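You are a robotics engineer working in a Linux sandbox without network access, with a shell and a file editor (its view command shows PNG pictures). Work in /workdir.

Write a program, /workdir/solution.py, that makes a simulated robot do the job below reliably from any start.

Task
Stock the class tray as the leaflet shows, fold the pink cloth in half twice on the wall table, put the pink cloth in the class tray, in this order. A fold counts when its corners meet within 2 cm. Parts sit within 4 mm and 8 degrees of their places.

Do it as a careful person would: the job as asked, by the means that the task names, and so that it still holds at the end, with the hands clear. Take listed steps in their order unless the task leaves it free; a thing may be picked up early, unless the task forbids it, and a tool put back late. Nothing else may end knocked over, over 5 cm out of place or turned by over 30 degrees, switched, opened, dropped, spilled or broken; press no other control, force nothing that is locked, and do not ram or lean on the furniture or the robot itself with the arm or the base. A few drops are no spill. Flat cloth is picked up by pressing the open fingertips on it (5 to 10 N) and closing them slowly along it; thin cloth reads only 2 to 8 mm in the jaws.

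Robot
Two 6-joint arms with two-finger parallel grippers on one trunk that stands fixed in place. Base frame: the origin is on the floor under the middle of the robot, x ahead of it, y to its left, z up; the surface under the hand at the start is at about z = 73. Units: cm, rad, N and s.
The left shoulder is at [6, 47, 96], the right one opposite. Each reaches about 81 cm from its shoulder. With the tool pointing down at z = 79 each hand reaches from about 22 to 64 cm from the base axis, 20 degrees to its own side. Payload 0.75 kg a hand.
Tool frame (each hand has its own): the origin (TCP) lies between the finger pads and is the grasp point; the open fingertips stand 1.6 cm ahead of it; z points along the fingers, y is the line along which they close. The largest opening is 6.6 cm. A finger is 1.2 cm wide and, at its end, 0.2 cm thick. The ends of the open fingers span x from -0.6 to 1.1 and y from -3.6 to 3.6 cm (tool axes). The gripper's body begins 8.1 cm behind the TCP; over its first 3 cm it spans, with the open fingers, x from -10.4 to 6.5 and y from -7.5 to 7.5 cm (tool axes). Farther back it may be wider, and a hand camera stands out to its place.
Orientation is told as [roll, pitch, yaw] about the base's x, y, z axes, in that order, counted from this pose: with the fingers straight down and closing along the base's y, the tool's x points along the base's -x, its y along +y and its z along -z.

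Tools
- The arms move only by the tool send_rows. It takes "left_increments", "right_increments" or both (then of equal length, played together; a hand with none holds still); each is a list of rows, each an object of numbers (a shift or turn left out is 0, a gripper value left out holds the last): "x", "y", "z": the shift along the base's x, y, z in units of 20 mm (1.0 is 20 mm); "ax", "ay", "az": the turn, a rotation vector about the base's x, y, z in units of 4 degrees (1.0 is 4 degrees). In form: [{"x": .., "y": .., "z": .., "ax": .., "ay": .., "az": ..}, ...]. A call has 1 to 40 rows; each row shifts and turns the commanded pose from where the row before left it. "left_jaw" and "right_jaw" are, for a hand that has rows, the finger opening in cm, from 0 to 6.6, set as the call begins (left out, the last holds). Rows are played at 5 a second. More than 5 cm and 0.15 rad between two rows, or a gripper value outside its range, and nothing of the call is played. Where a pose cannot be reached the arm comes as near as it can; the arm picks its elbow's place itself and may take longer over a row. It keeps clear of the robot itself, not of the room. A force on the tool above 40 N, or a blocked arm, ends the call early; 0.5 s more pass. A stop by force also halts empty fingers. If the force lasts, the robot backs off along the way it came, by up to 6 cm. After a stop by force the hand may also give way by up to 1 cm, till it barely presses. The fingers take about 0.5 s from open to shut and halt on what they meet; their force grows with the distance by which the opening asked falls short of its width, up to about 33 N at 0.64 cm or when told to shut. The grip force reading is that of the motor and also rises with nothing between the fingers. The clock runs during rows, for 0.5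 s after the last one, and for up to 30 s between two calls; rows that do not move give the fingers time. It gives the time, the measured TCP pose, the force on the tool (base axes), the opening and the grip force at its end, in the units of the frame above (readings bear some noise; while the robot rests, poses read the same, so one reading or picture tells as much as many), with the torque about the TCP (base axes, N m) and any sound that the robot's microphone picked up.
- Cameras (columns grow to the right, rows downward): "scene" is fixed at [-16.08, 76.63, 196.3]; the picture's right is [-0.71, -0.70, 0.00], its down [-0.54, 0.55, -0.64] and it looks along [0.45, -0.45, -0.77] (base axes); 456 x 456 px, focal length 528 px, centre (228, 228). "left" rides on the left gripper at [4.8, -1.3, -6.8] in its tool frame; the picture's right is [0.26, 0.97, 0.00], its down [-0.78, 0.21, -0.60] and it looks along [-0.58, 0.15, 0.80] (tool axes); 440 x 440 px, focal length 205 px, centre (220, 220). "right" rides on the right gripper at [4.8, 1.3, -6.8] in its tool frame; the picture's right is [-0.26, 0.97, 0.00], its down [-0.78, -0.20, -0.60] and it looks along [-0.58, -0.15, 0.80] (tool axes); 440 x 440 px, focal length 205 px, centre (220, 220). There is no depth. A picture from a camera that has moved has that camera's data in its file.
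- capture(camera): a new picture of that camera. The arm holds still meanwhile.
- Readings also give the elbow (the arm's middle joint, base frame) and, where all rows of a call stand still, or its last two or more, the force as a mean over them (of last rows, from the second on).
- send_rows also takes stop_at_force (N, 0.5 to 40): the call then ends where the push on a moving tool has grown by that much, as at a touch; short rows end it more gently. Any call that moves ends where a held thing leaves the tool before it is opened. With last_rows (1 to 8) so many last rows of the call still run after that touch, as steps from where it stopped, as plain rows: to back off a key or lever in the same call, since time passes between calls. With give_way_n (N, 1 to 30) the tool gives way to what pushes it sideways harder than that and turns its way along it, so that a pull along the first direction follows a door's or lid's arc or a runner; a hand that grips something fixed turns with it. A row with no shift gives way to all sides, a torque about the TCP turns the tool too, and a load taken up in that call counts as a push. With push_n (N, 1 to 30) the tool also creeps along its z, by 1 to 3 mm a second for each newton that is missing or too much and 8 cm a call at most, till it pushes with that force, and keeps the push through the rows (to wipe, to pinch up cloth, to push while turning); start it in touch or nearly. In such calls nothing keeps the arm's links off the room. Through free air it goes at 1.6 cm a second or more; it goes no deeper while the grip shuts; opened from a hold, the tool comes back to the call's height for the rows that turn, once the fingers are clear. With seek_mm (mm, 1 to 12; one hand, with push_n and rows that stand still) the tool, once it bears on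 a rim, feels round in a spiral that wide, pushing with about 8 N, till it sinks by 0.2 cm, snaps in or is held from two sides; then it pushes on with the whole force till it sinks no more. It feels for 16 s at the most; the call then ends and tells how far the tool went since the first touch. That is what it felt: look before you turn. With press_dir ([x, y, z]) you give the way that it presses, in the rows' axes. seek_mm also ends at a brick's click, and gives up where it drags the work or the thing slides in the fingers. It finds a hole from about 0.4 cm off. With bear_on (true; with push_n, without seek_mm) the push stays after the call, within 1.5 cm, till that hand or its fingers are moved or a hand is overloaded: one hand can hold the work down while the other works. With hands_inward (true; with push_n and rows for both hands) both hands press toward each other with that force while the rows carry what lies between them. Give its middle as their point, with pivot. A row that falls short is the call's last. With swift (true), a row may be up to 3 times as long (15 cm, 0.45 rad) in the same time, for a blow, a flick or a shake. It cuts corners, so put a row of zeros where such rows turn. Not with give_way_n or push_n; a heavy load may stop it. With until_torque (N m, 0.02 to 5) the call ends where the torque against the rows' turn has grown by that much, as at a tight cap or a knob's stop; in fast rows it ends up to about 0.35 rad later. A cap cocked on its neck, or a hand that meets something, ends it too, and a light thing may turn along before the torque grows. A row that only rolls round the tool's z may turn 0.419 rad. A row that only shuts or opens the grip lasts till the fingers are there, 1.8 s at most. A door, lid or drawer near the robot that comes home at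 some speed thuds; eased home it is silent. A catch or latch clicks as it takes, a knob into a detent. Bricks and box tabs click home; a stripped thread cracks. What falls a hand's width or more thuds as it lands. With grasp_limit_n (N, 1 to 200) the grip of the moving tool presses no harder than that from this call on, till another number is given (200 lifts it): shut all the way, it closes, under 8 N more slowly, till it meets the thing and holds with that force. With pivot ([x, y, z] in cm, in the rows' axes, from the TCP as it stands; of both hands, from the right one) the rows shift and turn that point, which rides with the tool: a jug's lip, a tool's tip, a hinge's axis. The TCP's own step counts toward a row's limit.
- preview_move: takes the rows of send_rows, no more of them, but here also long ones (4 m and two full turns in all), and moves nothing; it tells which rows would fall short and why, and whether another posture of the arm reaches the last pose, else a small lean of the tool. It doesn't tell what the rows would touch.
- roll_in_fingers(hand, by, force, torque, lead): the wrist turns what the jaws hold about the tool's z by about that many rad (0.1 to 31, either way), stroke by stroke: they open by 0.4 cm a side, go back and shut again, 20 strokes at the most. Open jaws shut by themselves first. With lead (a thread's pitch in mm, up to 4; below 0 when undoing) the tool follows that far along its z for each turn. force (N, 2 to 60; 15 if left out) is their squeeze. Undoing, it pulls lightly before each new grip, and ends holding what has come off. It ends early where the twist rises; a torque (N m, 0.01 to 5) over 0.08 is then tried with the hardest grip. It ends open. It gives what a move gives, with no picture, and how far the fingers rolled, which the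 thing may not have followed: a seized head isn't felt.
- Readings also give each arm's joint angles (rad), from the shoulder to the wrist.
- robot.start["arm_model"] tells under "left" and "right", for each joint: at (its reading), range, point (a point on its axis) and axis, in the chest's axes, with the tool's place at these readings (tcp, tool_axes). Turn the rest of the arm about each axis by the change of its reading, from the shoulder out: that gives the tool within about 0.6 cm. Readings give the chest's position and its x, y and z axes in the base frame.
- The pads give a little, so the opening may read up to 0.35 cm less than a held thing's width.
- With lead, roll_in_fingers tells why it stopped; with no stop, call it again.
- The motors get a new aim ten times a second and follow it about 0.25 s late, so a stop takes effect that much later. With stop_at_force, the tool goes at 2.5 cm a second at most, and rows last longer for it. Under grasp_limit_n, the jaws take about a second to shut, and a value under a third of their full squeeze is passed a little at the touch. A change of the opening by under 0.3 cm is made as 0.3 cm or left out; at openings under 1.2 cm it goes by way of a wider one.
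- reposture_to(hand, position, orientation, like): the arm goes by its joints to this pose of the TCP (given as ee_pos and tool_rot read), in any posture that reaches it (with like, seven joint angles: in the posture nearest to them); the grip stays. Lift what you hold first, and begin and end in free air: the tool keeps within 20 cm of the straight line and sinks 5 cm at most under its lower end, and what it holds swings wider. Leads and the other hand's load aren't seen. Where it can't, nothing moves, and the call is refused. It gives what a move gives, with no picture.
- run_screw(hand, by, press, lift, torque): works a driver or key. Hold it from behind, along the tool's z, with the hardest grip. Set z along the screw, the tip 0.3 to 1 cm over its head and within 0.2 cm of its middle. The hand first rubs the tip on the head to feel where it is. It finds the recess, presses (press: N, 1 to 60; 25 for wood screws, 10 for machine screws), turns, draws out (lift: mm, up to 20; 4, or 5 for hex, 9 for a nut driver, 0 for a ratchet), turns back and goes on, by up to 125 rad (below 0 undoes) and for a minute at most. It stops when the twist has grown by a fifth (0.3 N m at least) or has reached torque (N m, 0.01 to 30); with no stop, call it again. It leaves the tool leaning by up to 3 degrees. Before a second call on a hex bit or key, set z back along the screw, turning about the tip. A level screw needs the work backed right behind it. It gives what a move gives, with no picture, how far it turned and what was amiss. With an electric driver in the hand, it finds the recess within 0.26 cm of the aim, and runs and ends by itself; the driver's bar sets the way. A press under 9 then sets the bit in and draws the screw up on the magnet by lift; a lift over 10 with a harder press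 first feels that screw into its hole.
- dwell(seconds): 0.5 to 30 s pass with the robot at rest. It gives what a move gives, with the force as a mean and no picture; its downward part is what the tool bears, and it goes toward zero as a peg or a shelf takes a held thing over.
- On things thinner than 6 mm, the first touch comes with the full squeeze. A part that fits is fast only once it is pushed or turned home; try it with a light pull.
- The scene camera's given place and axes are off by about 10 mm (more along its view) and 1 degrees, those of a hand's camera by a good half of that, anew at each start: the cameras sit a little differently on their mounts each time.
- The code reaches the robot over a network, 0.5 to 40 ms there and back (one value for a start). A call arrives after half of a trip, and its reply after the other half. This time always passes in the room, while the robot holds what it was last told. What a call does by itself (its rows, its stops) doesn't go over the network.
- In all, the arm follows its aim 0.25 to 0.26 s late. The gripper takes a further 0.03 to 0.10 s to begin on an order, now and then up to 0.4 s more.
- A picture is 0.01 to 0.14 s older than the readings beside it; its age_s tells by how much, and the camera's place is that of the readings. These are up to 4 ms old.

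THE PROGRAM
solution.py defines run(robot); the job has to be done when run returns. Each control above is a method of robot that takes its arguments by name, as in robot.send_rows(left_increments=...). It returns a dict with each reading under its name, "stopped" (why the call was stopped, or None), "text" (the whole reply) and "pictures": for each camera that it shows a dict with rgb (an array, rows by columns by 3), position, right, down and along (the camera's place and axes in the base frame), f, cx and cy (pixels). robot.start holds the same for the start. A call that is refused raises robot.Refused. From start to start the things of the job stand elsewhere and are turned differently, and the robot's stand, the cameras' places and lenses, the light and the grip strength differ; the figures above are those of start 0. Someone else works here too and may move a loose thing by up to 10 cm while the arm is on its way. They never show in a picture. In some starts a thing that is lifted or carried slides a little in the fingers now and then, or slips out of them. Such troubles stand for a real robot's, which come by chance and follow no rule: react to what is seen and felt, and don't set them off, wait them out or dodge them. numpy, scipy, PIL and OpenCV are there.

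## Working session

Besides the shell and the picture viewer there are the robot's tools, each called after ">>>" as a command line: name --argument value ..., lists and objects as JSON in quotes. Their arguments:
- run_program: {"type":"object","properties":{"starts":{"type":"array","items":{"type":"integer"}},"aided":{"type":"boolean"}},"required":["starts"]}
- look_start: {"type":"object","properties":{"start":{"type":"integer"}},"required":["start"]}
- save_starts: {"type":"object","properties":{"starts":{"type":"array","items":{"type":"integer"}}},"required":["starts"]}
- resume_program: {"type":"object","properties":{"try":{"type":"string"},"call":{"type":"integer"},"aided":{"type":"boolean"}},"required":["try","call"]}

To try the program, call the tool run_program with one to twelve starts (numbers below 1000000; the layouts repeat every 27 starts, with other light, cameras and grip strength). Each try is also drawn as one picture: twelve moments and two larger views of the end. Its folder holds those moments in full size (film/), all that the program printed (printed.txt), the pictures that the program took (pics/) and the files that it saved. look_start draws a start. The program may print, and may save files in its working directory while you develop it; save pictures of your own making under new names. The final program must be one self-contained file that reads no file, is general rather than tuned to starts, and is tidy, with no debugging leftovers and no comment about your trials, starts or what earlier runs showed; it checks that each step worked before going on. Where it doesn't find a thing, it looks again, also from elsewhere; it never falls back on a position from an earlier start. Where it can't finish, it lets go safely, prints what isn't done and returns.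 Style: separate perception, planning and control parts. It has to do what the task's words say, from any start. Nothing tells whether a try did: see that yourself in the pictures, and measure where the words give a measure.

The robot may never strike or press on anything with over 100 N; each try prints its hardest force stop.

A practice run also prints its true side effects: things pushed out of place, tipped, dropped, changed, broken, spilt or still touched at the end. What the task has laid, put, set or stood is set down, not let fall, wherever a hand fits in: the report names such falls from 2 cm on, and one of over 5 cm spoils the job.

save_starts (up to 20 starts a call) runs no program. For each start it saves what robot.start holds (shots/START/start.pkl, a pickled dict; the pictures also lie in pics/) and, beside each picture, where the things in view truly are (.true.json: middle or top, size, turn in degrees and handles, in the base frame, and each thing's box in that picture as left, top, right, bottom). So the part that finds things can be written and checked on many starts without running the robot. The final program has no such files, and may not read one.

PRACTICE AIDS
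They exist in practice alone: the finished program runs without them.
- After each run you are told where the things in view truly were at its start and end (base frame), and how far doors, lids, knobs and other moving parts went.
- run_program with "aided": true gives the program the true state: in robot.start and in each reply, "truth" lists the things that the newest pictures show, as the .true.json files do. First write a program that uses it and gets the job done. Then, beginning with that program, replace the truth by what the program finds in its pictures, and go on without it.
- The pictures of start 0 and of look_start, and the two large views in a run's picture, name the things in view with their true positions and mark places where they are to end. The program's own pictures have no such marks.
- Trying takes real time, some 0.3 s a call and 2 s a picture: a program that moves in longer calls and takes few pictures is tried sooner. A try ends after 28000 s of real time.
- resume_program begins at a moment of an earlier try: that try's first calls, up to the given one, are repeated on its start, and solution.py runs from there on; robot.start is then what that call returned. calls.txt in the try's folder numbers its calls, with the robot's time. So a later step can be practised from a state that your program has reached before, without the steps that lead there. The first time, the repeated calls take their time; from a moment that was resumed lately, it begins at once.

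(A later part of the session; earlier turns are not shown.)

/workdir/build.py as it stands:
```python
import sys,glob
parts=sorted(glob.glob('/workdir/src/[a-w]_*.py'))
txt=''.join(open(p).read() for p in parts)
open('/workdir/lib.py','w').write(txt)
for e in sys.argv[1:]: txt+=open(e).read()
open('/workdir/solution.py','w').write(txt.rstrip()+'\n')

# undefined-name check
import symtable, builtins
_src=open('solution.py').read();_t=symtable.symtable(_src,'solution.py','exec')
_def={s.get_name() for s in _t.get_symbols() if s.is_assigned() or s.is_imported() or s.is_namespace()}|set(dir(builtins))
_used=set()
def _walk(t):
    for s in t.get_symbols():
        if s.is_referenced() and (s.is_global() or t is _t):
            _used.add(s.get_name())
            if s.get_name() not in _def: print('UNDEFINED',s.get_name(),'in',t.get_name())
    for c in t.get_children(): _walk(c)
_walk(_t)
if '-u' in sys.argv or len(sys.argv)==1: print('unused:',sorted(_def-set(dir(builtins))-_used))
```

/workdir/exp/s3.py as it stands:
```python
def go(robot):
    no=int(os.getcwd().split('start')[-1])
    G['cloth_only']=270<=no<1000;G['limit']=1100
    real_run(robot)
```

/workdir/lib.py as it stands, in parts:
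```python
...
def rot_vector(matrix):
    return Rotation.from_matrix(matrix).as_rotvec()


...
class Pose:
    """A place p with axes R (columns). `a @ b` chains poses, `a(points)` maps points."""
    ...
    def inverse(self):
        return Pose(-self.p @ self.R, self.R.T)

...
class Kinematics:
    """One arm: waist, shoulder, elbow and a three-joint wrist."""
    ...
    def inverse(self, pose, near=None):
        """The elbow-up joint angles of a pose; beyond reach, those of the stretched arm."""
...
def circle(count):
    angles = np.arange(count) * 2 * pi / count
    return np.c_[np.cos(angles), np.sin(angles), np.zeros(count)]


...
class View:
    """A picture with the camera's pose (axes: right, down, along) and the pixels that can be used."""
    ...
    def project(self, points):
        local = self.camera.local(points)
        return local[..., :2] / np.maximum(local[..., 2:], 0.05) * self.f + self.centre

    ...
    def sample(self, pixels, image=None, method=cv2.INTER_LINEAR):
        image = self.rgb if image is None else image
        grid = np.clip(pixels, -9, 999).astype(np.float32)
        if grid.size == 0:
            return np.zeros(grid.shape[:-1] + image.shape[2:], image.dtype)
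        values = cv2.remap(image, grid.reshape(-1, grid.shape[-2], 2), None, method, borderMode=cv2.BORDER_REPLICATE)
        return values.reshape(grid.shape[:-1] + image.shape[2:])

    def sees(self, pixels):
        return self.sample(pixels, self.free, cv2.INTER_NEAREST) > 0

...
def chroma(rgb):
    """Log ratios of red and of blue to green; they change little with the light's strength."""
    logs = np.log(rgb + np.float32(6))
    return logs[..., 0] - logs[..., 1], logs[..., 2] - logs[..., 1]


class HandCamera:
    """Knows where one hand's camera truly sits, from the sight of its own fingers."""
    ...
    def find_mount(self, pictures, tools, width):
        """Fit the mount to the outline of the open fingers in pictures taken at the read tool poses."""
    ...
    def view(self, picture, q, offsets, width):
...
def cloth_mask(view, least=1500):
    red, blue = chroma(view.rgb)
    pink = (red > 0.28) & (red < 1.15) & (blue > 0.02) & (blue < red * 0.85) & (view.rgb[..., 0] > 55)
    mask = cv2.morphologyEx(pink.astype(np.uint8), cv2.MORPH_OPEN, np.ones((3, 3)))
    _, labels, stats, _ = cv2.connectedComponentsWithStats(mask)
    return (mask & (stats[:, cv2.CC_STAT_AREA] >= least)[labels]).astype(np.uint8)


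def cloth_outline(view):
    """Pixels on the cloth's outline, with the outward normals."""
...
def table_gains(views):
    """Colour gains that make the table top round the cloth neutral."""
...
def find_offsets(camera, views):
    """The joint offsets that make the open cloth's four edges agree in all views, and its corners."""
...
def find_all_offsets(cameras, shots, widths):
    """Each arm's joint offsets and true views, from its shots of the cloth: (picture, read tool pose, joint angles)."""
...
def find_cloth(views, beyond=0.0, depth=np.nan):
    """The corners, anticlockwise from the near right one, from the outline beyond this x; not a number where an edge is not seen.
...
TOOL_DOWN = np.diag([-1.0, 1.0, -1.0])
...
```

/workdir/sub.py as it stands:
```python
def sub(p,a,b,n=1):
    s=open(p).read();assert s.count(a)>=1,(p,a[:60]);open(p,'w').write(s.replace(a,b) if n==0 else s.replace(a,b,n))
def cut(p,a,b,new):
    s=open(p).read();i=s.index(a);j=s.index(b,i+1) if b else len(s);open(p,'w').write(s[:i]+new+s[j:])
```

View /workdir/v/m.png

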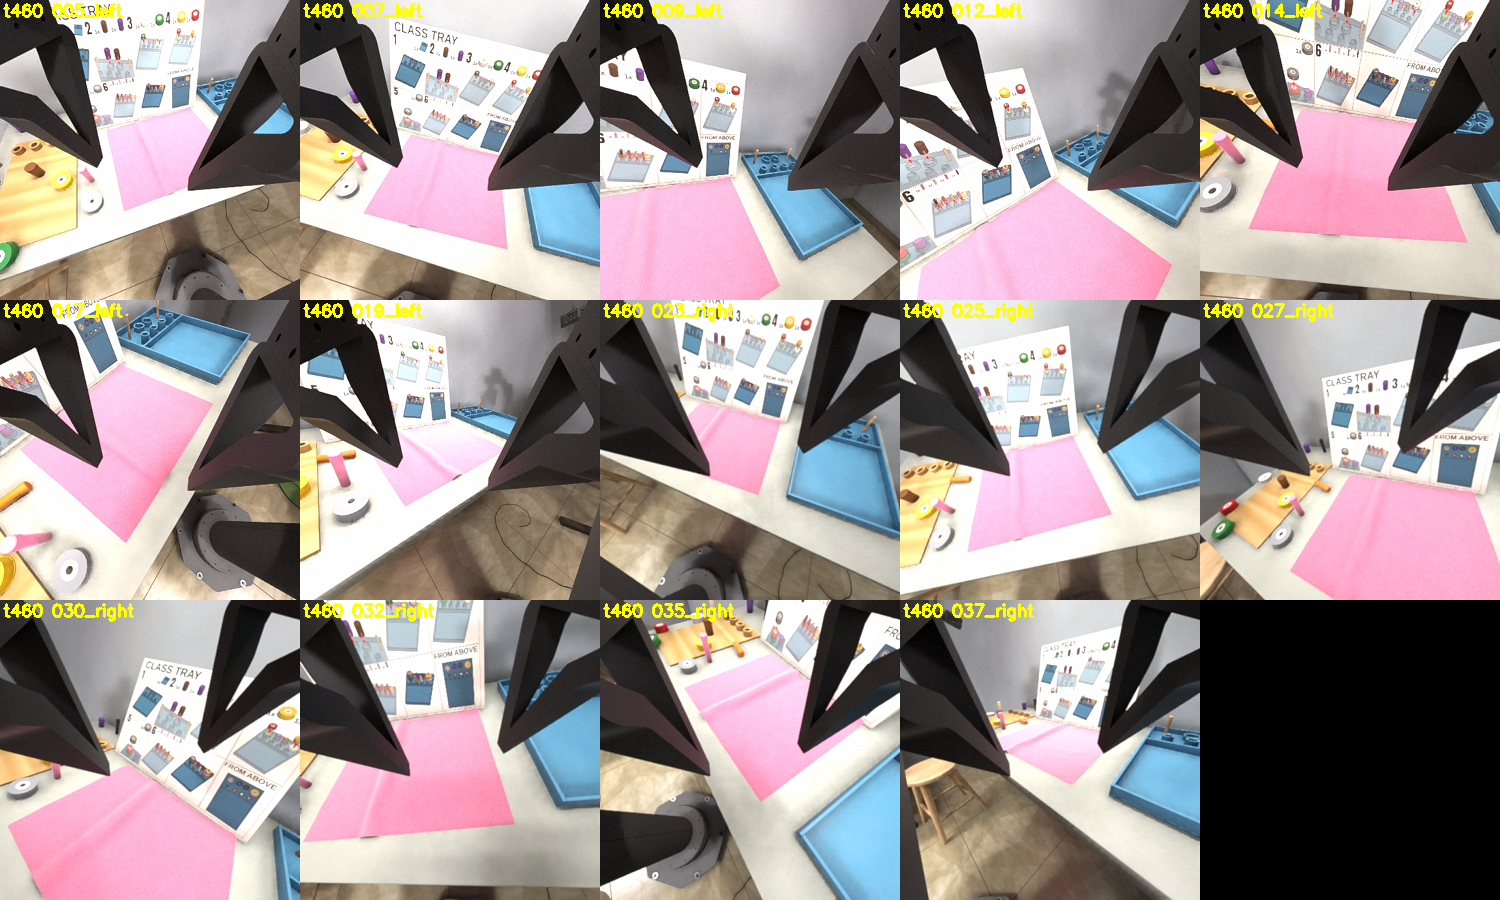

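```bash
cd /workdir; cat src/m_arm.py
```

```text
# ======================================================================================
# Control
# ======================================================================================

TOOL_DOWN = np.diag([-1.0, 1.0, -1.0])
ROW_SHIFT, ROW_TURN = 2.0, radians(4.0)
WAIST, SHOULDER, ELBOW, WRIST = 0, 1, 2, 4


class Lag:
    """How far each soft joint trails its command, learnt while the arm works."""

    FRICTION = np.radians([0.15, 0.6, 0.3, 0.25, 0.3, 0.3])
    PER_TORQUE = np.radians([0.0, 0.06, 0.04, 0.0, 0.0, 0.0])
    SAG = np.radians([0.0, -0.13, -0.12, 0.0, 0.0, 0.0])

    def __init__(self, kinematics):
        self.kinematics = kinematics
        prior = np.stack([np.zeros(6), self.SAG, self.FRICTION, self.PER_TORQUE], 1)
        self.normal = np.tile(np.diag([0.1, 10.0, 0.5, 30.0]), (6, 1, 1))
        self.moment = np.einsum("jab,jb->ja", self.normal, prior)
        self.weights = prior
        self.recent = np.zeros((2, 6))

    def features(self, q, way):
        load = np.r_[0, self.kinematics.weight_torques(q), 0, 0, 0]
        return np.stack([np.ones(6), load, way, way * abs(load)], 1)

    def expected(self, q, way):
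        return (self.features(q, way) * self.weights).sum(1) + (self.recent * [1 - way, 1 + way]).sum(0) / 2

    def learn(self, q, way, lag, moved):
        x = self.features(q, way) * moved[:, None]
        self.normal += x[:, :, None] * x[:, None, :]
        self.moment += x * lag[:, None]
        self.weights = np.linalg.solve(self.normal, self.moment[..., None])[..., 0]
        self.recent *= ~moved
        self.correct(way * moved, lag - self.expected(q, way))

    def correct(self, way, miss):
        """Allow for what the joints have just fallen short by, until they next turn far."""
        self.recent += 0.55 * np.clip(miss, -0.01, 0.01) * [way < 0, way > 0]


class Arm:
    """Moves one hand to true poses, allowing for joint friction and joint offsets."""

    def __init__(self, robot, side):
        self.robot, self.side = robot, side
        self.kinematics = Kinematics(side)
        self.camera = HandCamera(self.kinematics)
        self.lag = Lag(self.kinematics)
        self.offsets = np.zeros(6)
        self.way, self.turned_at = np.zeros(6), np.zeros(6)
        self.take(robot.start)
        self.aim = self.q.copy()
        self.aim_known = False
        self.load = self.other = None

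    def take(self, reply):
        turn = Rotation.from_euler("xyz", reply[self.side + "_tool_rot"]).as_matrix()
        self.read = Pose(reply[self.side + "_ee_pos"], turn @ TOOL_DOWN)
        self.q = self.kinematics.inverse(self.read, np.delete(reply[self.side + "_joint angles"], 2))
        self.width = reply[self.side + "_width"]
        self.force = np.array(reply[self.side + "_contact_force"])
        self.reply = reply

    @property
    def pose(self):
        return self.kinematics.forward(self.q + self.offsets)

    @property
    def holds_cloth(self):
        return 0.05 < self.width < 1.0

    def angles(self, pose, near=None):
        """The joint readings at which the tool truly has this pose."""
        return self.kinematics.inverse(pose, (self.q if near is None else near) + self.offsets) - self.offsets

    def jump(self, pose):
        """Go to a pose through free air by the joints; the command is exactly known afterwards."""
        q = self.kinematics.inverse(pose) - self.offsets
        self.way = np.sign(q - self.q)
        aim = q + self.lag.expected(q, self.way)
        goal = self.kinematics.forward(aim)
        orientation = Rotation.from_matrix(goal.R @ TOOL_DOWN).as_euler("xyz")
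        self.take(self.robot.reposture_to(hand=self.side, position=goal.p.tolist(), orientation=orientation.tolist(),
                                          like=np.insert(aim, 2, 0.0).tolist()))
        self.aim, self.aim_known = aim, True

    def renew_aim(self):
        """In free air, set a command that was only reckoned."""
        if not self.aim_known and self.q[WRIST] > 0.2:
            with suppress(self.robot.Refused):
                self.jump(self.pose)

    def trace(self, poses, step):
        """Joint angles along straight lines through the poses, easing out at the end."""
        here, q, angles = self.pose, self.q, []
        for pose in poses:
            shift, turn = here.gap(pose)
            count = max(1, ceil(shift / step), ceil(turn / (0.035 * step)))
            for share in np.arange(1, count + 1) / count:
                q = self.angles(here.toward(pose, share), q)
                angles.append(q)
            here = pose
        before = angles[-2] if len(angles) > 1 else self.q
        if abs(q - before).max() > 0.02:
            angles.insert(-1, 0.25 * before + 0.75 * q)
        return angles

    def aims(self, angles, least=radians(0.1)):
        """Commands that lead each joint by its friction in the way that it turns."""
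        aims, last, self.turned_at = [], self.q, self.q
        for q in angles:
            turning = abs(q - last) > least
            way = np.where(turning, np.sign(q - last), self.way)
            self.turned_at = np.where(way != self.way, last, self.turned_at)
            self.way, last = way, np.where(turning, q, last)
            aims.append(q + self.lag.expected(q, self.way))
        return aims

    def rows(self, aims):
        rows, here = [], self.kinematics.forward(self.aim)
        for aim in aims:
            pose = self.kinematics.forward(aim)
            shift, turn = here.gap(pose)
            count = max(1, ceil(shift / 4.8), ceil(turn / 0.145))
            values = np.r_[(pose.p - here.p) / ROW_SHIFT, rot_vector(pose.R @ here.R.T) / ROW_TURN] / count
            rows += [dict(zip(("x", "y", "z", "ax", "ay", "az"), values.tolist()))] * count
            here = pose
        self.aim = aims[-1]
        return rows

    def guess_aim(self, friction=1.0):
        """Reckon the command from the readings after a call has changed it by itself."""
        self.aim = self.q + friction * self.lag.expected(self.q, self.way)
        self.aim_known = False

    def review(self):
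        """Learn from the joints that have just slid: their lag if the command is known, else the command."""
        slid = (self.q - self.turned_at) * self.way
        if abs(self.aim - self.q - self.lag.expected(self.q, self.way)).max() > radians(3.0):
            say('  LOST AIM', self.side, np.degrees(self.aim - self.q), self.q)  #D
            self.guess_aim()
        elif self.aim_known:
            self.lag.learn(self.q, self.way, self.aim - self.q, slid > radians(1.0))
        else:
            self.aim = np.where(slid > radians(0.6), self.q + self.lag.expected(self.q, self.way), self.aim)

    def move(self, *poses, step=3.0, **options):
        return follow({self: self.trace(poses, step)}, **options)

    def can_follow(self, poses):
        """Whether the robot would play this path to its end."""
        rows = copy(self).rows(self.trace(poses, 2.5))
        return "fall short" not in self.robot.preview_move(**{self.side + "_increments": rows[:40]})["text"]

    def turns_to(self, point, target, joints):
        return self.kinematics.nudge(self.q + self.offsets, point, target, joints)

    def turn(self, *turns, free=True):
        """Turn some joints a little from where they are; the others rest in the middle of their friction."""
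        angles, self.way = [self.q + turn for turn in turns], np.zeros(6)
        if play({self: self.rows(self.aims(angles, radians(0.025)))}) and free:
            self.lag.correct(self.way, angles[-1] - self.q)

    def nudge(self, point, target):
        """Correct the place of a point of the tool without the shoulder, which sticks the most."""
        self.turn(self.turns_to(point, target, [WAIST, ELBOW, WRIST]))

    def jaws(self, width, rows=2, **options):
        """Work the fingers while no joint leans on its friction, so that the hand keeps still."""
        self.way = np.zeros(6)
        play({self: self.rows([self.q + self.lag.expected(self.q, self.way)] * rows)}, width, **options)

    def picture(self):
        return self.robot.capture(camera=self.side)["pictures"][self.side]

    def look(self):
        return self.camera.view(self.picture(), self.q, self.offsets, self.width)


def play(rows, jaw=None, **options):
    """Send each arm its rows; false if the robot stopped, which sets both arms' commands to where they are."""
    first_arm, count = next(iter(rows)), max(map(len, rows.values()))
    for first in range(0, count, 40):
        call = {arm.side + "_increments": (own + [{}] * (count - len(own)))[first:first + 40] for arm, own in rows.items()}
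        call.update({arm.side + "_jaw": float(jaw) for arm in rows if jaw is not None})
        reply = first_arm.robot.send_rows(**call, **options)
        for arm in (first_arm, first_arm.other):
            arm.take(reply)
            if reply["stopped"]:
                arm.guess_aim(0.0)
        if reply["stopped"]:
            return False
    return True


def follow(angles, **options):
    """Lead each arm through its list of joint angles."""
    done = play({arm: arm.rows(arm.aims(own)) for arm, own in angles.items()}, **options)
    for arm in angles if done else ():
        arm.review()
    return done


def move_together(arms, paths, **options):
    """Move both hands along paths with equally many close poses."""
    angles = {arm: [arm.q] for arm in arms}
    for arm, path in zip(arms, paths):
        for pose in path:
            angles[arm].append(arm.angles(pose, angles[arm][-1]))
    return follow({arm: own[1:] for arm, own in angles.items()}, **options)


def glide(arms, goals, step=1.5, **options):
    """Move both hands straight to their goals."""
    gaps = np.array([arm.pose.gap(goal) for arm, goal in zip(arms, goals)])
    count = max(2, ceil((gaps / (step, 0.08)).max()))
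    shares = np.arange(1, count + 1) / count
    return move_together(arms, [[arm.pose.toward(goal, share) for share in shares] for arm, goal in zip(arms, goals)], **options)


def press(rows, force, **options):
    """Play rows while the fingertips press on the table; the soft arms would skid outward under a push straight down."""
    play(rows, push_n=force, press_dir=[-0.37, 0, -0.93], **options)
    for arm in rows:
        arm.guess_aim(0.0)


def level_fingertips(arms, force):
    """Tilt the pressing hands in small steps until both fingertips of each bear alike."""
    ways = dict.fromkeys(arms, 0)
    for _ in range(8):
        rows = {}
        for arm in arms:
            closing = arm.pose.R[:, 1]
            tilt = degrees(closing[2]) + 0.1
            way = -np.sign(tilt) * (abs(tilt) > 0.13)
            step = way * radians(0.75 * abs(tilt) + (0.08 if way == ways[arm] else 0.25))
            turn = unit(np.cross(closing, UP)) * step / ROW_TURN
            rows[arm], ways[arm] = [{"ax": turn[0], "ay": turn[1]}, {}], way or ways[arm]
        say('  tilt', [round(degrees(a.pose.R[2, 1]), 2) for a in arms])  #D
        if not any(own[0]["ax"] or own[0]["ay"] for own in rows.values()):
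            return
        press(rows, force)
```

>>> save_starts --starts '[460]'

```text
shots/460: start.pkl, pics/000_scene.true.json, pics/000_right.true.json, pics/000_left.true.json
```

```bash
cd /workdir; cat > t90.py <<'E'
import pickle,glob,json,os,sys
from lib import *
from PIL import Image
np.set_printoptions(precision=2,suppress=True,linewidth=170)
def load(run,n=7):
    out={}
    for side in ('left','right'):
        F=sorted(glob.glob(f'runs/{run}/pics/*_{side}.png'),key=lambda f:int(os.path.basename(f).split('_')[0]))
        pics=[]
        for f in F[:1+n]:
            d=json.load(open(f[:-3]+'json'));d['rgb']=np.array(Image.open(f).convert('RGB'));pics.append(d)
        out[side]=pics
    return out
def shots_of(run,start,n=7):
    P=load(run,n);cams=[];shots=[]
    for side in ('left','right'):
        k=Kinematics(side)
        read=Pose(start[side+'_ee_pos'],Rotation.from_euler('xyz',start[side+'_tool_rot']).as_matrix()@TOOL_DOWN)
        told=read.inverse()@View(P[side][0]).camera
        own=[]
        for p in P[side][1:]:
            tool=View(p).camera@told.inverse()
            tool=Pose(tool.p,Rotation.from_matrix(tool.R).as_matrix())
            own.append((p,tool,k.inverse(tool)))
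        cams.append(HandCamera(k));shots.append(own)
    return cams,shots
if __name__=='__main__':
    start=pickle.load(open('shots/460/start.pkl','rb'))
    cams,shots=shots_of('097_start460',start)
    T=[]
    for camera,own in zip(cams,shots):
        pictures,tools,angles=zip(*own)
        camera.find_mount(pictures,tools,6.6)
        print('mount',camera.mount.p-camera.told.p,np.degrees(rot_vector(camera.mount.R@camera.told.R.T)))
        camera.gains=table_gains([camera.view(p,q,0,6.6) for p,q in zip(pictures,angles)]);print(camera.gains)
        V=[camera.view(p,q,0,6.6) for p,q in zip(pictures,angles)]
        off,c=find_offsets(camera,V);print(np.degrees(off),c[:,:2].ravel())
        for v in V:
            im=np.clip(v.rgb,0,255).astype(np.uint8)[...,::-1].copy()
            for p in cloth_outline(v)[0]: cv2.circle(im,tuple(np.round(p).astype(int).tolist()),2,(255,0,0),-1)
            T.append(cv2.resize(im[::-1,::-1],(330,330)))
    T+=[T[0]*0]
    cv2.imwrite('v/m.png',np.vstack([np.hstack(T[i:i+5]) for i in (0,5,10)]))
E
sleep 3; ls shots/460; python t90.py; python - <<'E'
import json,glob
for f in glob.glob('/workdir/shots/460/pics/*scene*.true.json')+glob.glob('/workdir/shots/460/*scene*.true.json'):
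    d=json.load(open(f))
    for t in (d if isinstance(d,list) else d.get('things',d)):
        if 'cloth' in str(t): print(t)
E
```

```text
pics
start.pkl
mount [-0.12 -0.4  -0.71] [0.41 0.23 0.18]
[0.96 0.99 1.06]
{'name': 'pink cloth', 'centre': [51.6, 3.6, 73.1], 'corners': [[38.5, -13.7, 73.1], [66.3, -11.8, 73.4], [64.8, 20.3, 73.1], [36.9, 19.6, 73.1]], 'top_z': 74.1, 'own_corners': [[36.9, 19.6, 73.1], [38.5, -13.7, 73.1], [66.3, -11.8, 73.4], [64.8, 20.3, 73.1]], 'lies_open': 1.0, 'box': [195, 203, 348, 301]}Traceback (most recent call last):
  File "/workdir/t90.py", line 37, in <module>
    off,c=find_offsets(camera,V);print(np.degrees(off),c[:,:2].ravel())
          ~~~~~~~~~~~~^^^^^^^^^^
  File "/workdir/lib.py", line 439, in find_offsets
    raise Trouble("an edge of the cloth is not in sight")
lib.Trouble: an edge of the cloth is not in sight
```

```bash
cd /workdir; cat > t91.py <<'E'
from t90 import *
start=pickle.load(open('shots/460/start.pkl','rb'))
cams,shots=shots_of('097_start460',start,21)
T=[]
for camera,own in zip(cams,shots):
    pictures,tools,angles=zip(*own)
    camera.find_mount(pictures,tools,6.6)
    print('mount',camera.mount.p-camera.told.p,np.degrees(rot_vector(camera.mount.R@camera.told.R.T)))
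    camera.gains=table_gains([camera.view(p,q,0,6.6) for p,q in zip(pictures,angles)]);print(camera.gains)
    V=[camera.view(p,q,0,6.6) for p,q in zip(pictures,angles)]
    for n in (7,14,21):
        try: off,c=find_offsets(camera,V[:n]);print(n,np.degrees(off),c[:,:2].ravel())
        except Trouble as e: print(n,e)
    for v in V[:7]:
        im=np.clip(v.rgb,0,255).astype(np.uint8)[...,::-1].copy()
        m=cloth_mask(v);im[m>0]=im[m>0]//2+np.uint8([0,100,0])
        for p in cloth_outline(v)[0]: cv2.circle(im,tuple(np.round(p).astype(int).tolist()),2,(255,0,0),-1)
        T.append(cv2.resize(im[::-1,::-1],(330,330)))
T+=[T[0]*0]
cv2.imwrite('v/m.png',np.vstack([np.hstack(T[i:i+5]) for i in (0,5,10)]))
E
python t91.py
```

```text
mount [-0.11 -0.41 -0.7 ] [0.32 0.15 0.14]
[0.98 0.99 1.05]
7 an edge of the cloth is not in sight
14 an edge of the cloth is not in sight
21 [-0.    0.78 -0.59 -1.73  0.48  0.23] [ 66.1  -11.41  65.02  20.72  37.1   19.71  38.98 -13.23]
mount [0.66 0.56 0.12] [-0.37  0.08  0.02]
[0.97 0.98 1.05]
7 [-0.   -0.3   0.48 -1.51 -0.65 -4.79] [ 66.68 -12.8   65.76  19.74  37.57  19.47  38.84 -14.2 ]
14 [ 0.   -0.33  0.39 -1.53 -0.58 -4.8 ] [ 66.83 -12.8   66.27   5.24  37.53  21.45  38.88 -14.16]
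21 [ 0.   -0.21  0.16 -1.52 -0.53 -4.84] [ 66.91 -12.72  66.41   3.73  37.57  21.87  38.95 -14.07]
```

View /workdir/v/m.png

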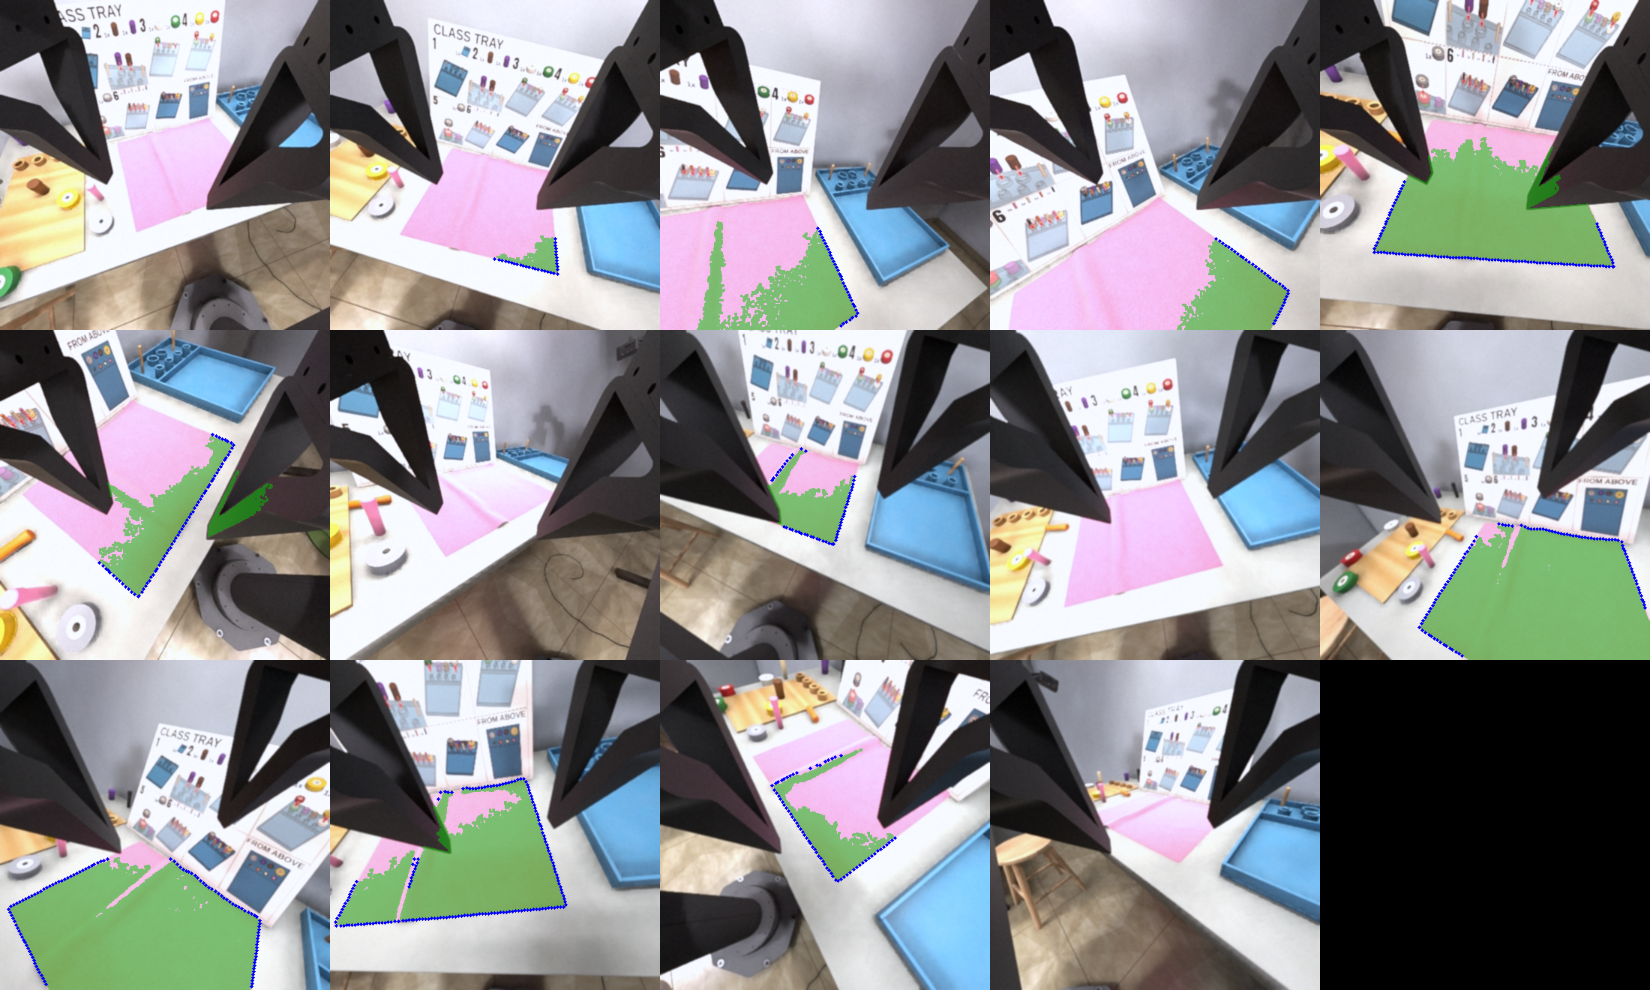

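```bash
cd /workdir; cat > t92.py <<'E'
from t90 import *
start=pickle.load(open('shots/460/start.pkl','rb'))
cams,shots=shots_of('097_start460',start,21)
for camera,own in zip(cams,shots):
    pictures,tools,angles=zip(*own)
    camera.find_mount(pictures,tools,6.6);camera.gains=np.array([.97,.99,1.05])
    for p,q in list(zip(pictures,angles))[:7]:
        v=camera.view(p,q,0,6.6)
        P=np.array([[x,y,73.1] for x in np.linspace(41,63,12) for y in np.linspace(-10,17,14)])
        u=v.project(P);u=u[v.sees(u)];c=v.sample(u);r,b=chroma(c)
        print(len(u),np.percentile(c,[2,50,98],axis=0).round().T.tolist(),np.percentile(r,[2,50]),np.percentile(b,[2,50]),np.percentile(b/r,[50,98]))
E
python t92.py; ls runs | awk -F_ '{print $1}' | uniq -c | tail -22 | tr '\n' ' '; ls shots | tr '\n' ' '
```

```text
153 [[245.0, 247.0, 247.0], [190.0, 212.0, 221.0], [242.0, 264.0, 268.0]] [0.11 0.15] [0.18 0.21] [1.47 1.71]
160 [[244.0, 247.0, 247.0], [185.0, 199.0, 209.0], [235.0, 251.0, 260.0]] [0.16 0.21] [0.2  0.23] [1.09 1.32]
131 [[245.0, 247.0, 247.0], [175.0, 190.0, 199.0], [224.0, 239.0, 249.0]] [0.21 0.25] [0.21 0.23] [0.89 1.03]
117 [[245.0, 247.0, 247.0], [171.0, 196.0, 207.0], [220.0, 247.0, 258.0]] [0.17 0.22] [0.21 0.23] [1.01 1.26]
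134 [[245.0, 247.0, 247.0], [156.0, 181.0, 192.0], [201.0, 227.0, 237.0]] [0.24 0.3 ] [0.19 0.22] [0.74 0.84]
128 [[245.0, 247.0, 247.0], [170.0, 195.0, 210.0], [220.0, 244.0, 257.0]] [0.16 0.23] [0.19 0.22] [0.96 1.25]
145 [[245.0, 247.0, 247.0], [200.0, 234.0, 251.0], [249.0, 267.0, 268.0]] [-0.02  0.05] [0.06 0.13] [ 1.6  28.37]
119 [[245.0, 247.0, 247.0], [172.0, 189.0, 204.0], [219.0, 235.0, 245.0]] [0.18 0.26] [0.17 0.21] [0.82 0.97]
147 [[244.0, 247.0, 247.0], [188.0, 204.0, 213.0], [237.0, 257.0, 265.0]] [0.14 0.19] [0.18 0.23] [1.22 1.47]
161 [[228.0, 247.0, 247.0], [166.0, 179.0, 193.0], [208.0, 225.0, 234.0]] [0.12 0.31] [0.04 0.23] [0.71 0.79]
148 [[245.0, 247.0, 247.0], [158.0, 179.0, 189.0], [202.0, 225.0, 234.0]] [0.26 0.31] [0.2  0.23] [0.72 0.8 ]
121 [[246.0, 247.0, 247.0], [151.0, 180.0, 192.0], [195.0, 226.0, 236.0]] [0.24 0.31] [0.19 0.22] [0.71 0.82]
147 [[245.0, 247.0, 247.0], [173.0, 201.0, 233.0], [222.0, 250.0, 267.0]] [0.06 0.2 ] [0.13 0.21] [1.05 2.21]
159 [[245.0, 247.0, 247.0], [187.0, 227.0, 248.0], [231.0, 265.0, 268.0]] [-0.    0.08] [0.07 0.15] [1.78 6.75]
     12 076      10 077      10 078       1 079       1 080       1 081       1 082      12 083      12 084      12 085      12 086      12 087      12 088      12 089       1 090       1 091      12 092       1 093       1 094       1 095       1 096      12 097 0 1 10 11 12 13 14 15 16 17 18 19 2 20 21 22 23 24 25 26 27 28 29 3 30 4 460 5 6 7 8 9 
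```

```bash
cd /workdir; python - <<'E'
from sub import *
sub('src/c_cloth.py','''    mask = cv2.morphologyEx(pink.astype(np.uint8), cv2.MORPH_OPEN, np.ones((3, 3)))''','''    overexposed = (view.rgb[..., 0] > 232) & (red > 0.08) & (blue > 0.1)
    mask = cv2.morphologyEx((pink | overexposed).astype(np.uint8), cv2.MORPH_OPEN, np.ones((3, 3)))''')
E
cp lib.py lib_old.py; python build.py exp/dbg.py exp/s3.py; python t91.py; python - <<'E'
from t90 import *
for n in (0,1,2,3,460):
    s=pickle.load(open(f'shots/{n}/start.pkl','rb'))
    for side in ('left','right'):
        read=Pose(s[side+'_ee_pos'],Rotation.from_euler('xyz',s[side+'_tool_rot']).as_matrix()@TOOL_DOWN)
        told=read.inverse()@View(s['pictures'][side]).camera
        print(n,side,told.p,np.degrees(rot_vector(told.R)))
E
```

```text
mount [-0.11 -0.41 -0.7 ] [0.32 0.15 0.14]
[0.98 1.   1.03]
7 [-0.    0.55 -0.44 -1.65  0.55  0.14] [ 66.45 -11.39  64.61  20.69  37.06  19.78  38.91 -13.31]
14 [-0.    0.46 -0.34 -1.69  0.63  0.26] [ 66.47 -11.24  64.53  20.85  36.98  19.87  38.88 -13.24]
21 [-0.    0.58 -0.43 -1.69  0.6   0.19] [ 66.39 -11.24  64.54  20.78  37.01  19.82  38.87 -13.19]
mount [0.66 0.56 0.12] [-0.37  0.08  0.02]
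[0.97 0.99 1.04]
7 [-0.   -0.11 -0.04 -1.46 -0.35 -4.86] [ 66.84 -12.71  65.88  19.9   37.62  19.58  38.92 -14.07]
14 [-0.   -0.04 -0.09 -1.5  -0.39 -4.87] [ 66.92 -12.66  65.89  19.89  37.67  19.57  38.96 -14.04]
21 [-0.   -0.11  0.01 -1.52 -0.38 -4.85] [ 66.89 -12.71  65.84  19.84  37.66  19.51  38.92 -14.09]
0 left [ 4.71 -1.35 -6.77] [-31.21 -23.88  72.27]
0 right [ 4.74  1.27 -6.75] [-25.66 -33.23 100.67]
1 left [ 4.65 -1.29 -6.77] [-31.07 -23.91  72.42]
1 right [ 4.76  1.28 -6.78] [-25.59 -33.27 100.89]
2 left [ 4.71 -1.31 -6.8 ] [-31.34 -24.07  72.55]
2 right [ 4.75  1.25 -6.75] [-25.9  -33.34 100.87]
3 left [ 4.84 -1.27 -6.76] [-31.18 -23.94  72.48]
3 right [ 4.75  1.27 -6.75] [-25.59 -33.38 100.89]
460 left [ 4.83 -1.31 -6.81] [-31.2  -23.96  72.39]
460 right [ 4.73  1.26 -6.74] [-25.65 -33.33 100.83]
```

View /workdir/v/m.png

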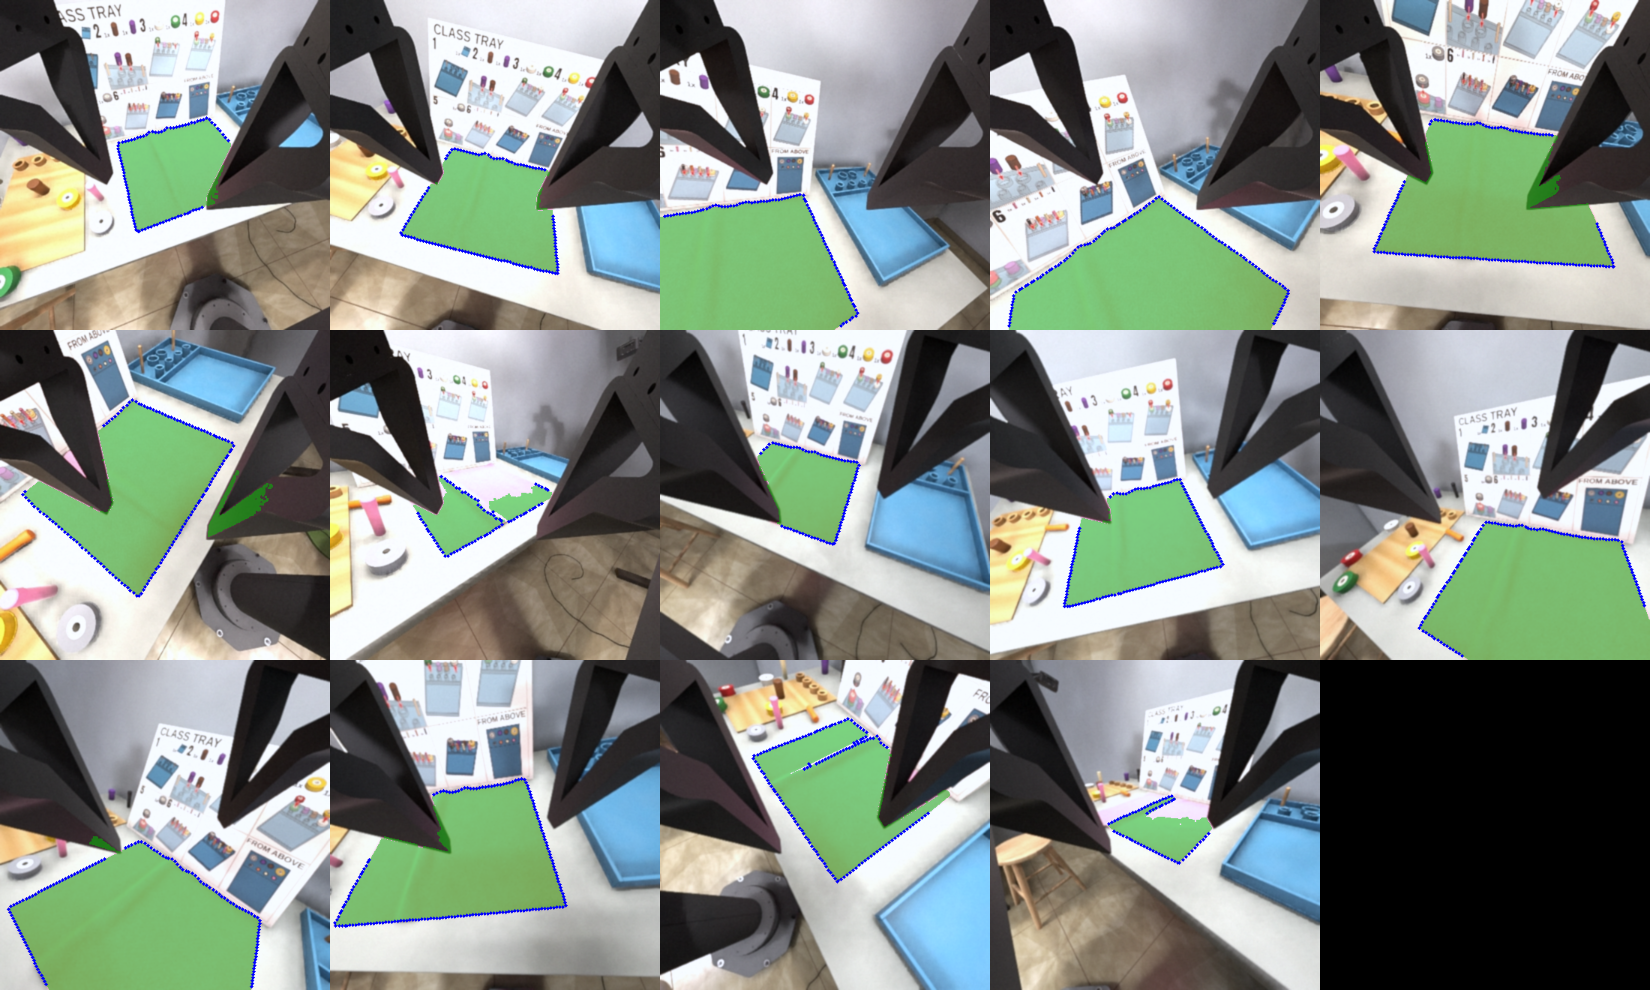

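```bash
cd /workdir; cat > t93.py <<'E'
import importlib,sys,glob,pickle,os
from multiprocessing import Pool
import t90
from t90 import *
import lib,lib_old
start=pickle.load(open('shots/460/start.pkl','rb'))
TOLD={}
for side in ('left','right'):
    read=Pose(start[side+'_ee_pos'],Rotation.from_euler('xyz',start[side+'_tool_rot']).as_matrix()@TOOL_DOWN)
    TOLD[side]=read.inverse()@View(start['pictures'][side]).camera
def job(run):
    cv2.setNumThreads(1)
    P=load(run);res=[]
    for L in (lib_old,lib):
        cams=[];shots=[]
        for side in ('left','right'):
            k=L.Kinematics(side);own=[]
            for p in P[side][1:]:
                tool=View(p).camera@TOLD[side].inverse();tool=L.Pose(tool.p,Rotation.from_matrix(tool.R).as_matrix())
                own.append((p,tool,k.inverse(tool)))
            cams.append(L.HandCamera(k));shots.append(own)
        try:
            off,V=L.find_all_offsets(cams,shots,[6.6,6.6]);c=L.find_cloth(V[0]+V[1])
            res.append((np.degrees(off),c,sum(len(L.cloth_outline(v)[0]) for v in V[0]+V[1])))
        except L.Trouble as e: res.append(None)
    clip=[np.mean([(p['rgb'][...,0]>250).mean() for p in P[s][1:]]) for s in P]
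    if None in res: return f'{run} clip {clip[0]:.2f} {clip[1]:.2f} FAIL {[r is None for r in res]}'
    return f'{run} clip {clip[0]:.2f} {clip[1]:.2f} n {res[0][2]} {res[1][2]} doff {abs(res[0][0]-res[1][0]).max():.2f} dc {abs(res[0][1]-res[1][1]).max():.2f}'
if __name__=='__main__':
    runs=[os.path.basename(r) for r in sorted(glob.glob('runs/08[3-9]_*')+glob.glob('runs/09[27]_*'))]
    with Pool(os.cpu_count()) as p:
        for l in p.imap(job,runs): print(l,flush=True)
E
nproc; OMP_NUM_THREADS=1 timeout 500 python t93.py > t93.txt; awk '$3>0.12||$4>0.12||/FAIL/||$9>0.15' t93.txt; wc -l t93.txt
```

```text
2
083_start329 clip 0.01 0.14 n 1467 1498 doff 0.02 dc 0.01
085_start378 clip 0.13 0.14 n 1662 1719 doff 0.04 dc 0.03
085_start386 clip 0.15 0.06 n 1613 1611 doff 0.02 dc 0.01
086_start405 clip 0.00 0.13 n 1641 1659 doff 0.06 dc 0.06
087_start109 clip 0.02 0.21 n 1629 1686 doff 0.07 dc 0.05
087_start111 clip 0.13 0.00 n 1610 1618 doff 0.08 dc 0.08
087_start112 clip 0.19 0.07 n 1610 1609 doff 0.01 dc 0.01
089_start1010 clip 0.20 0.01 n 1484 1495 doff 0.03 dc 0.03
097_start460 clip 0.31 0.27 FAIL [True, False]
097_start464 clip 0.04 0.12 n 1482 1548 doff 0.29 dc 0.17
097_start468 clip 0.04 0.23 n 1529 1634 doff 0.17 dc 0.18
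097_start469 clip 0.19 0.21 n 1479 1542 doff 0.10 dc 0.05
108 t93.txt
```

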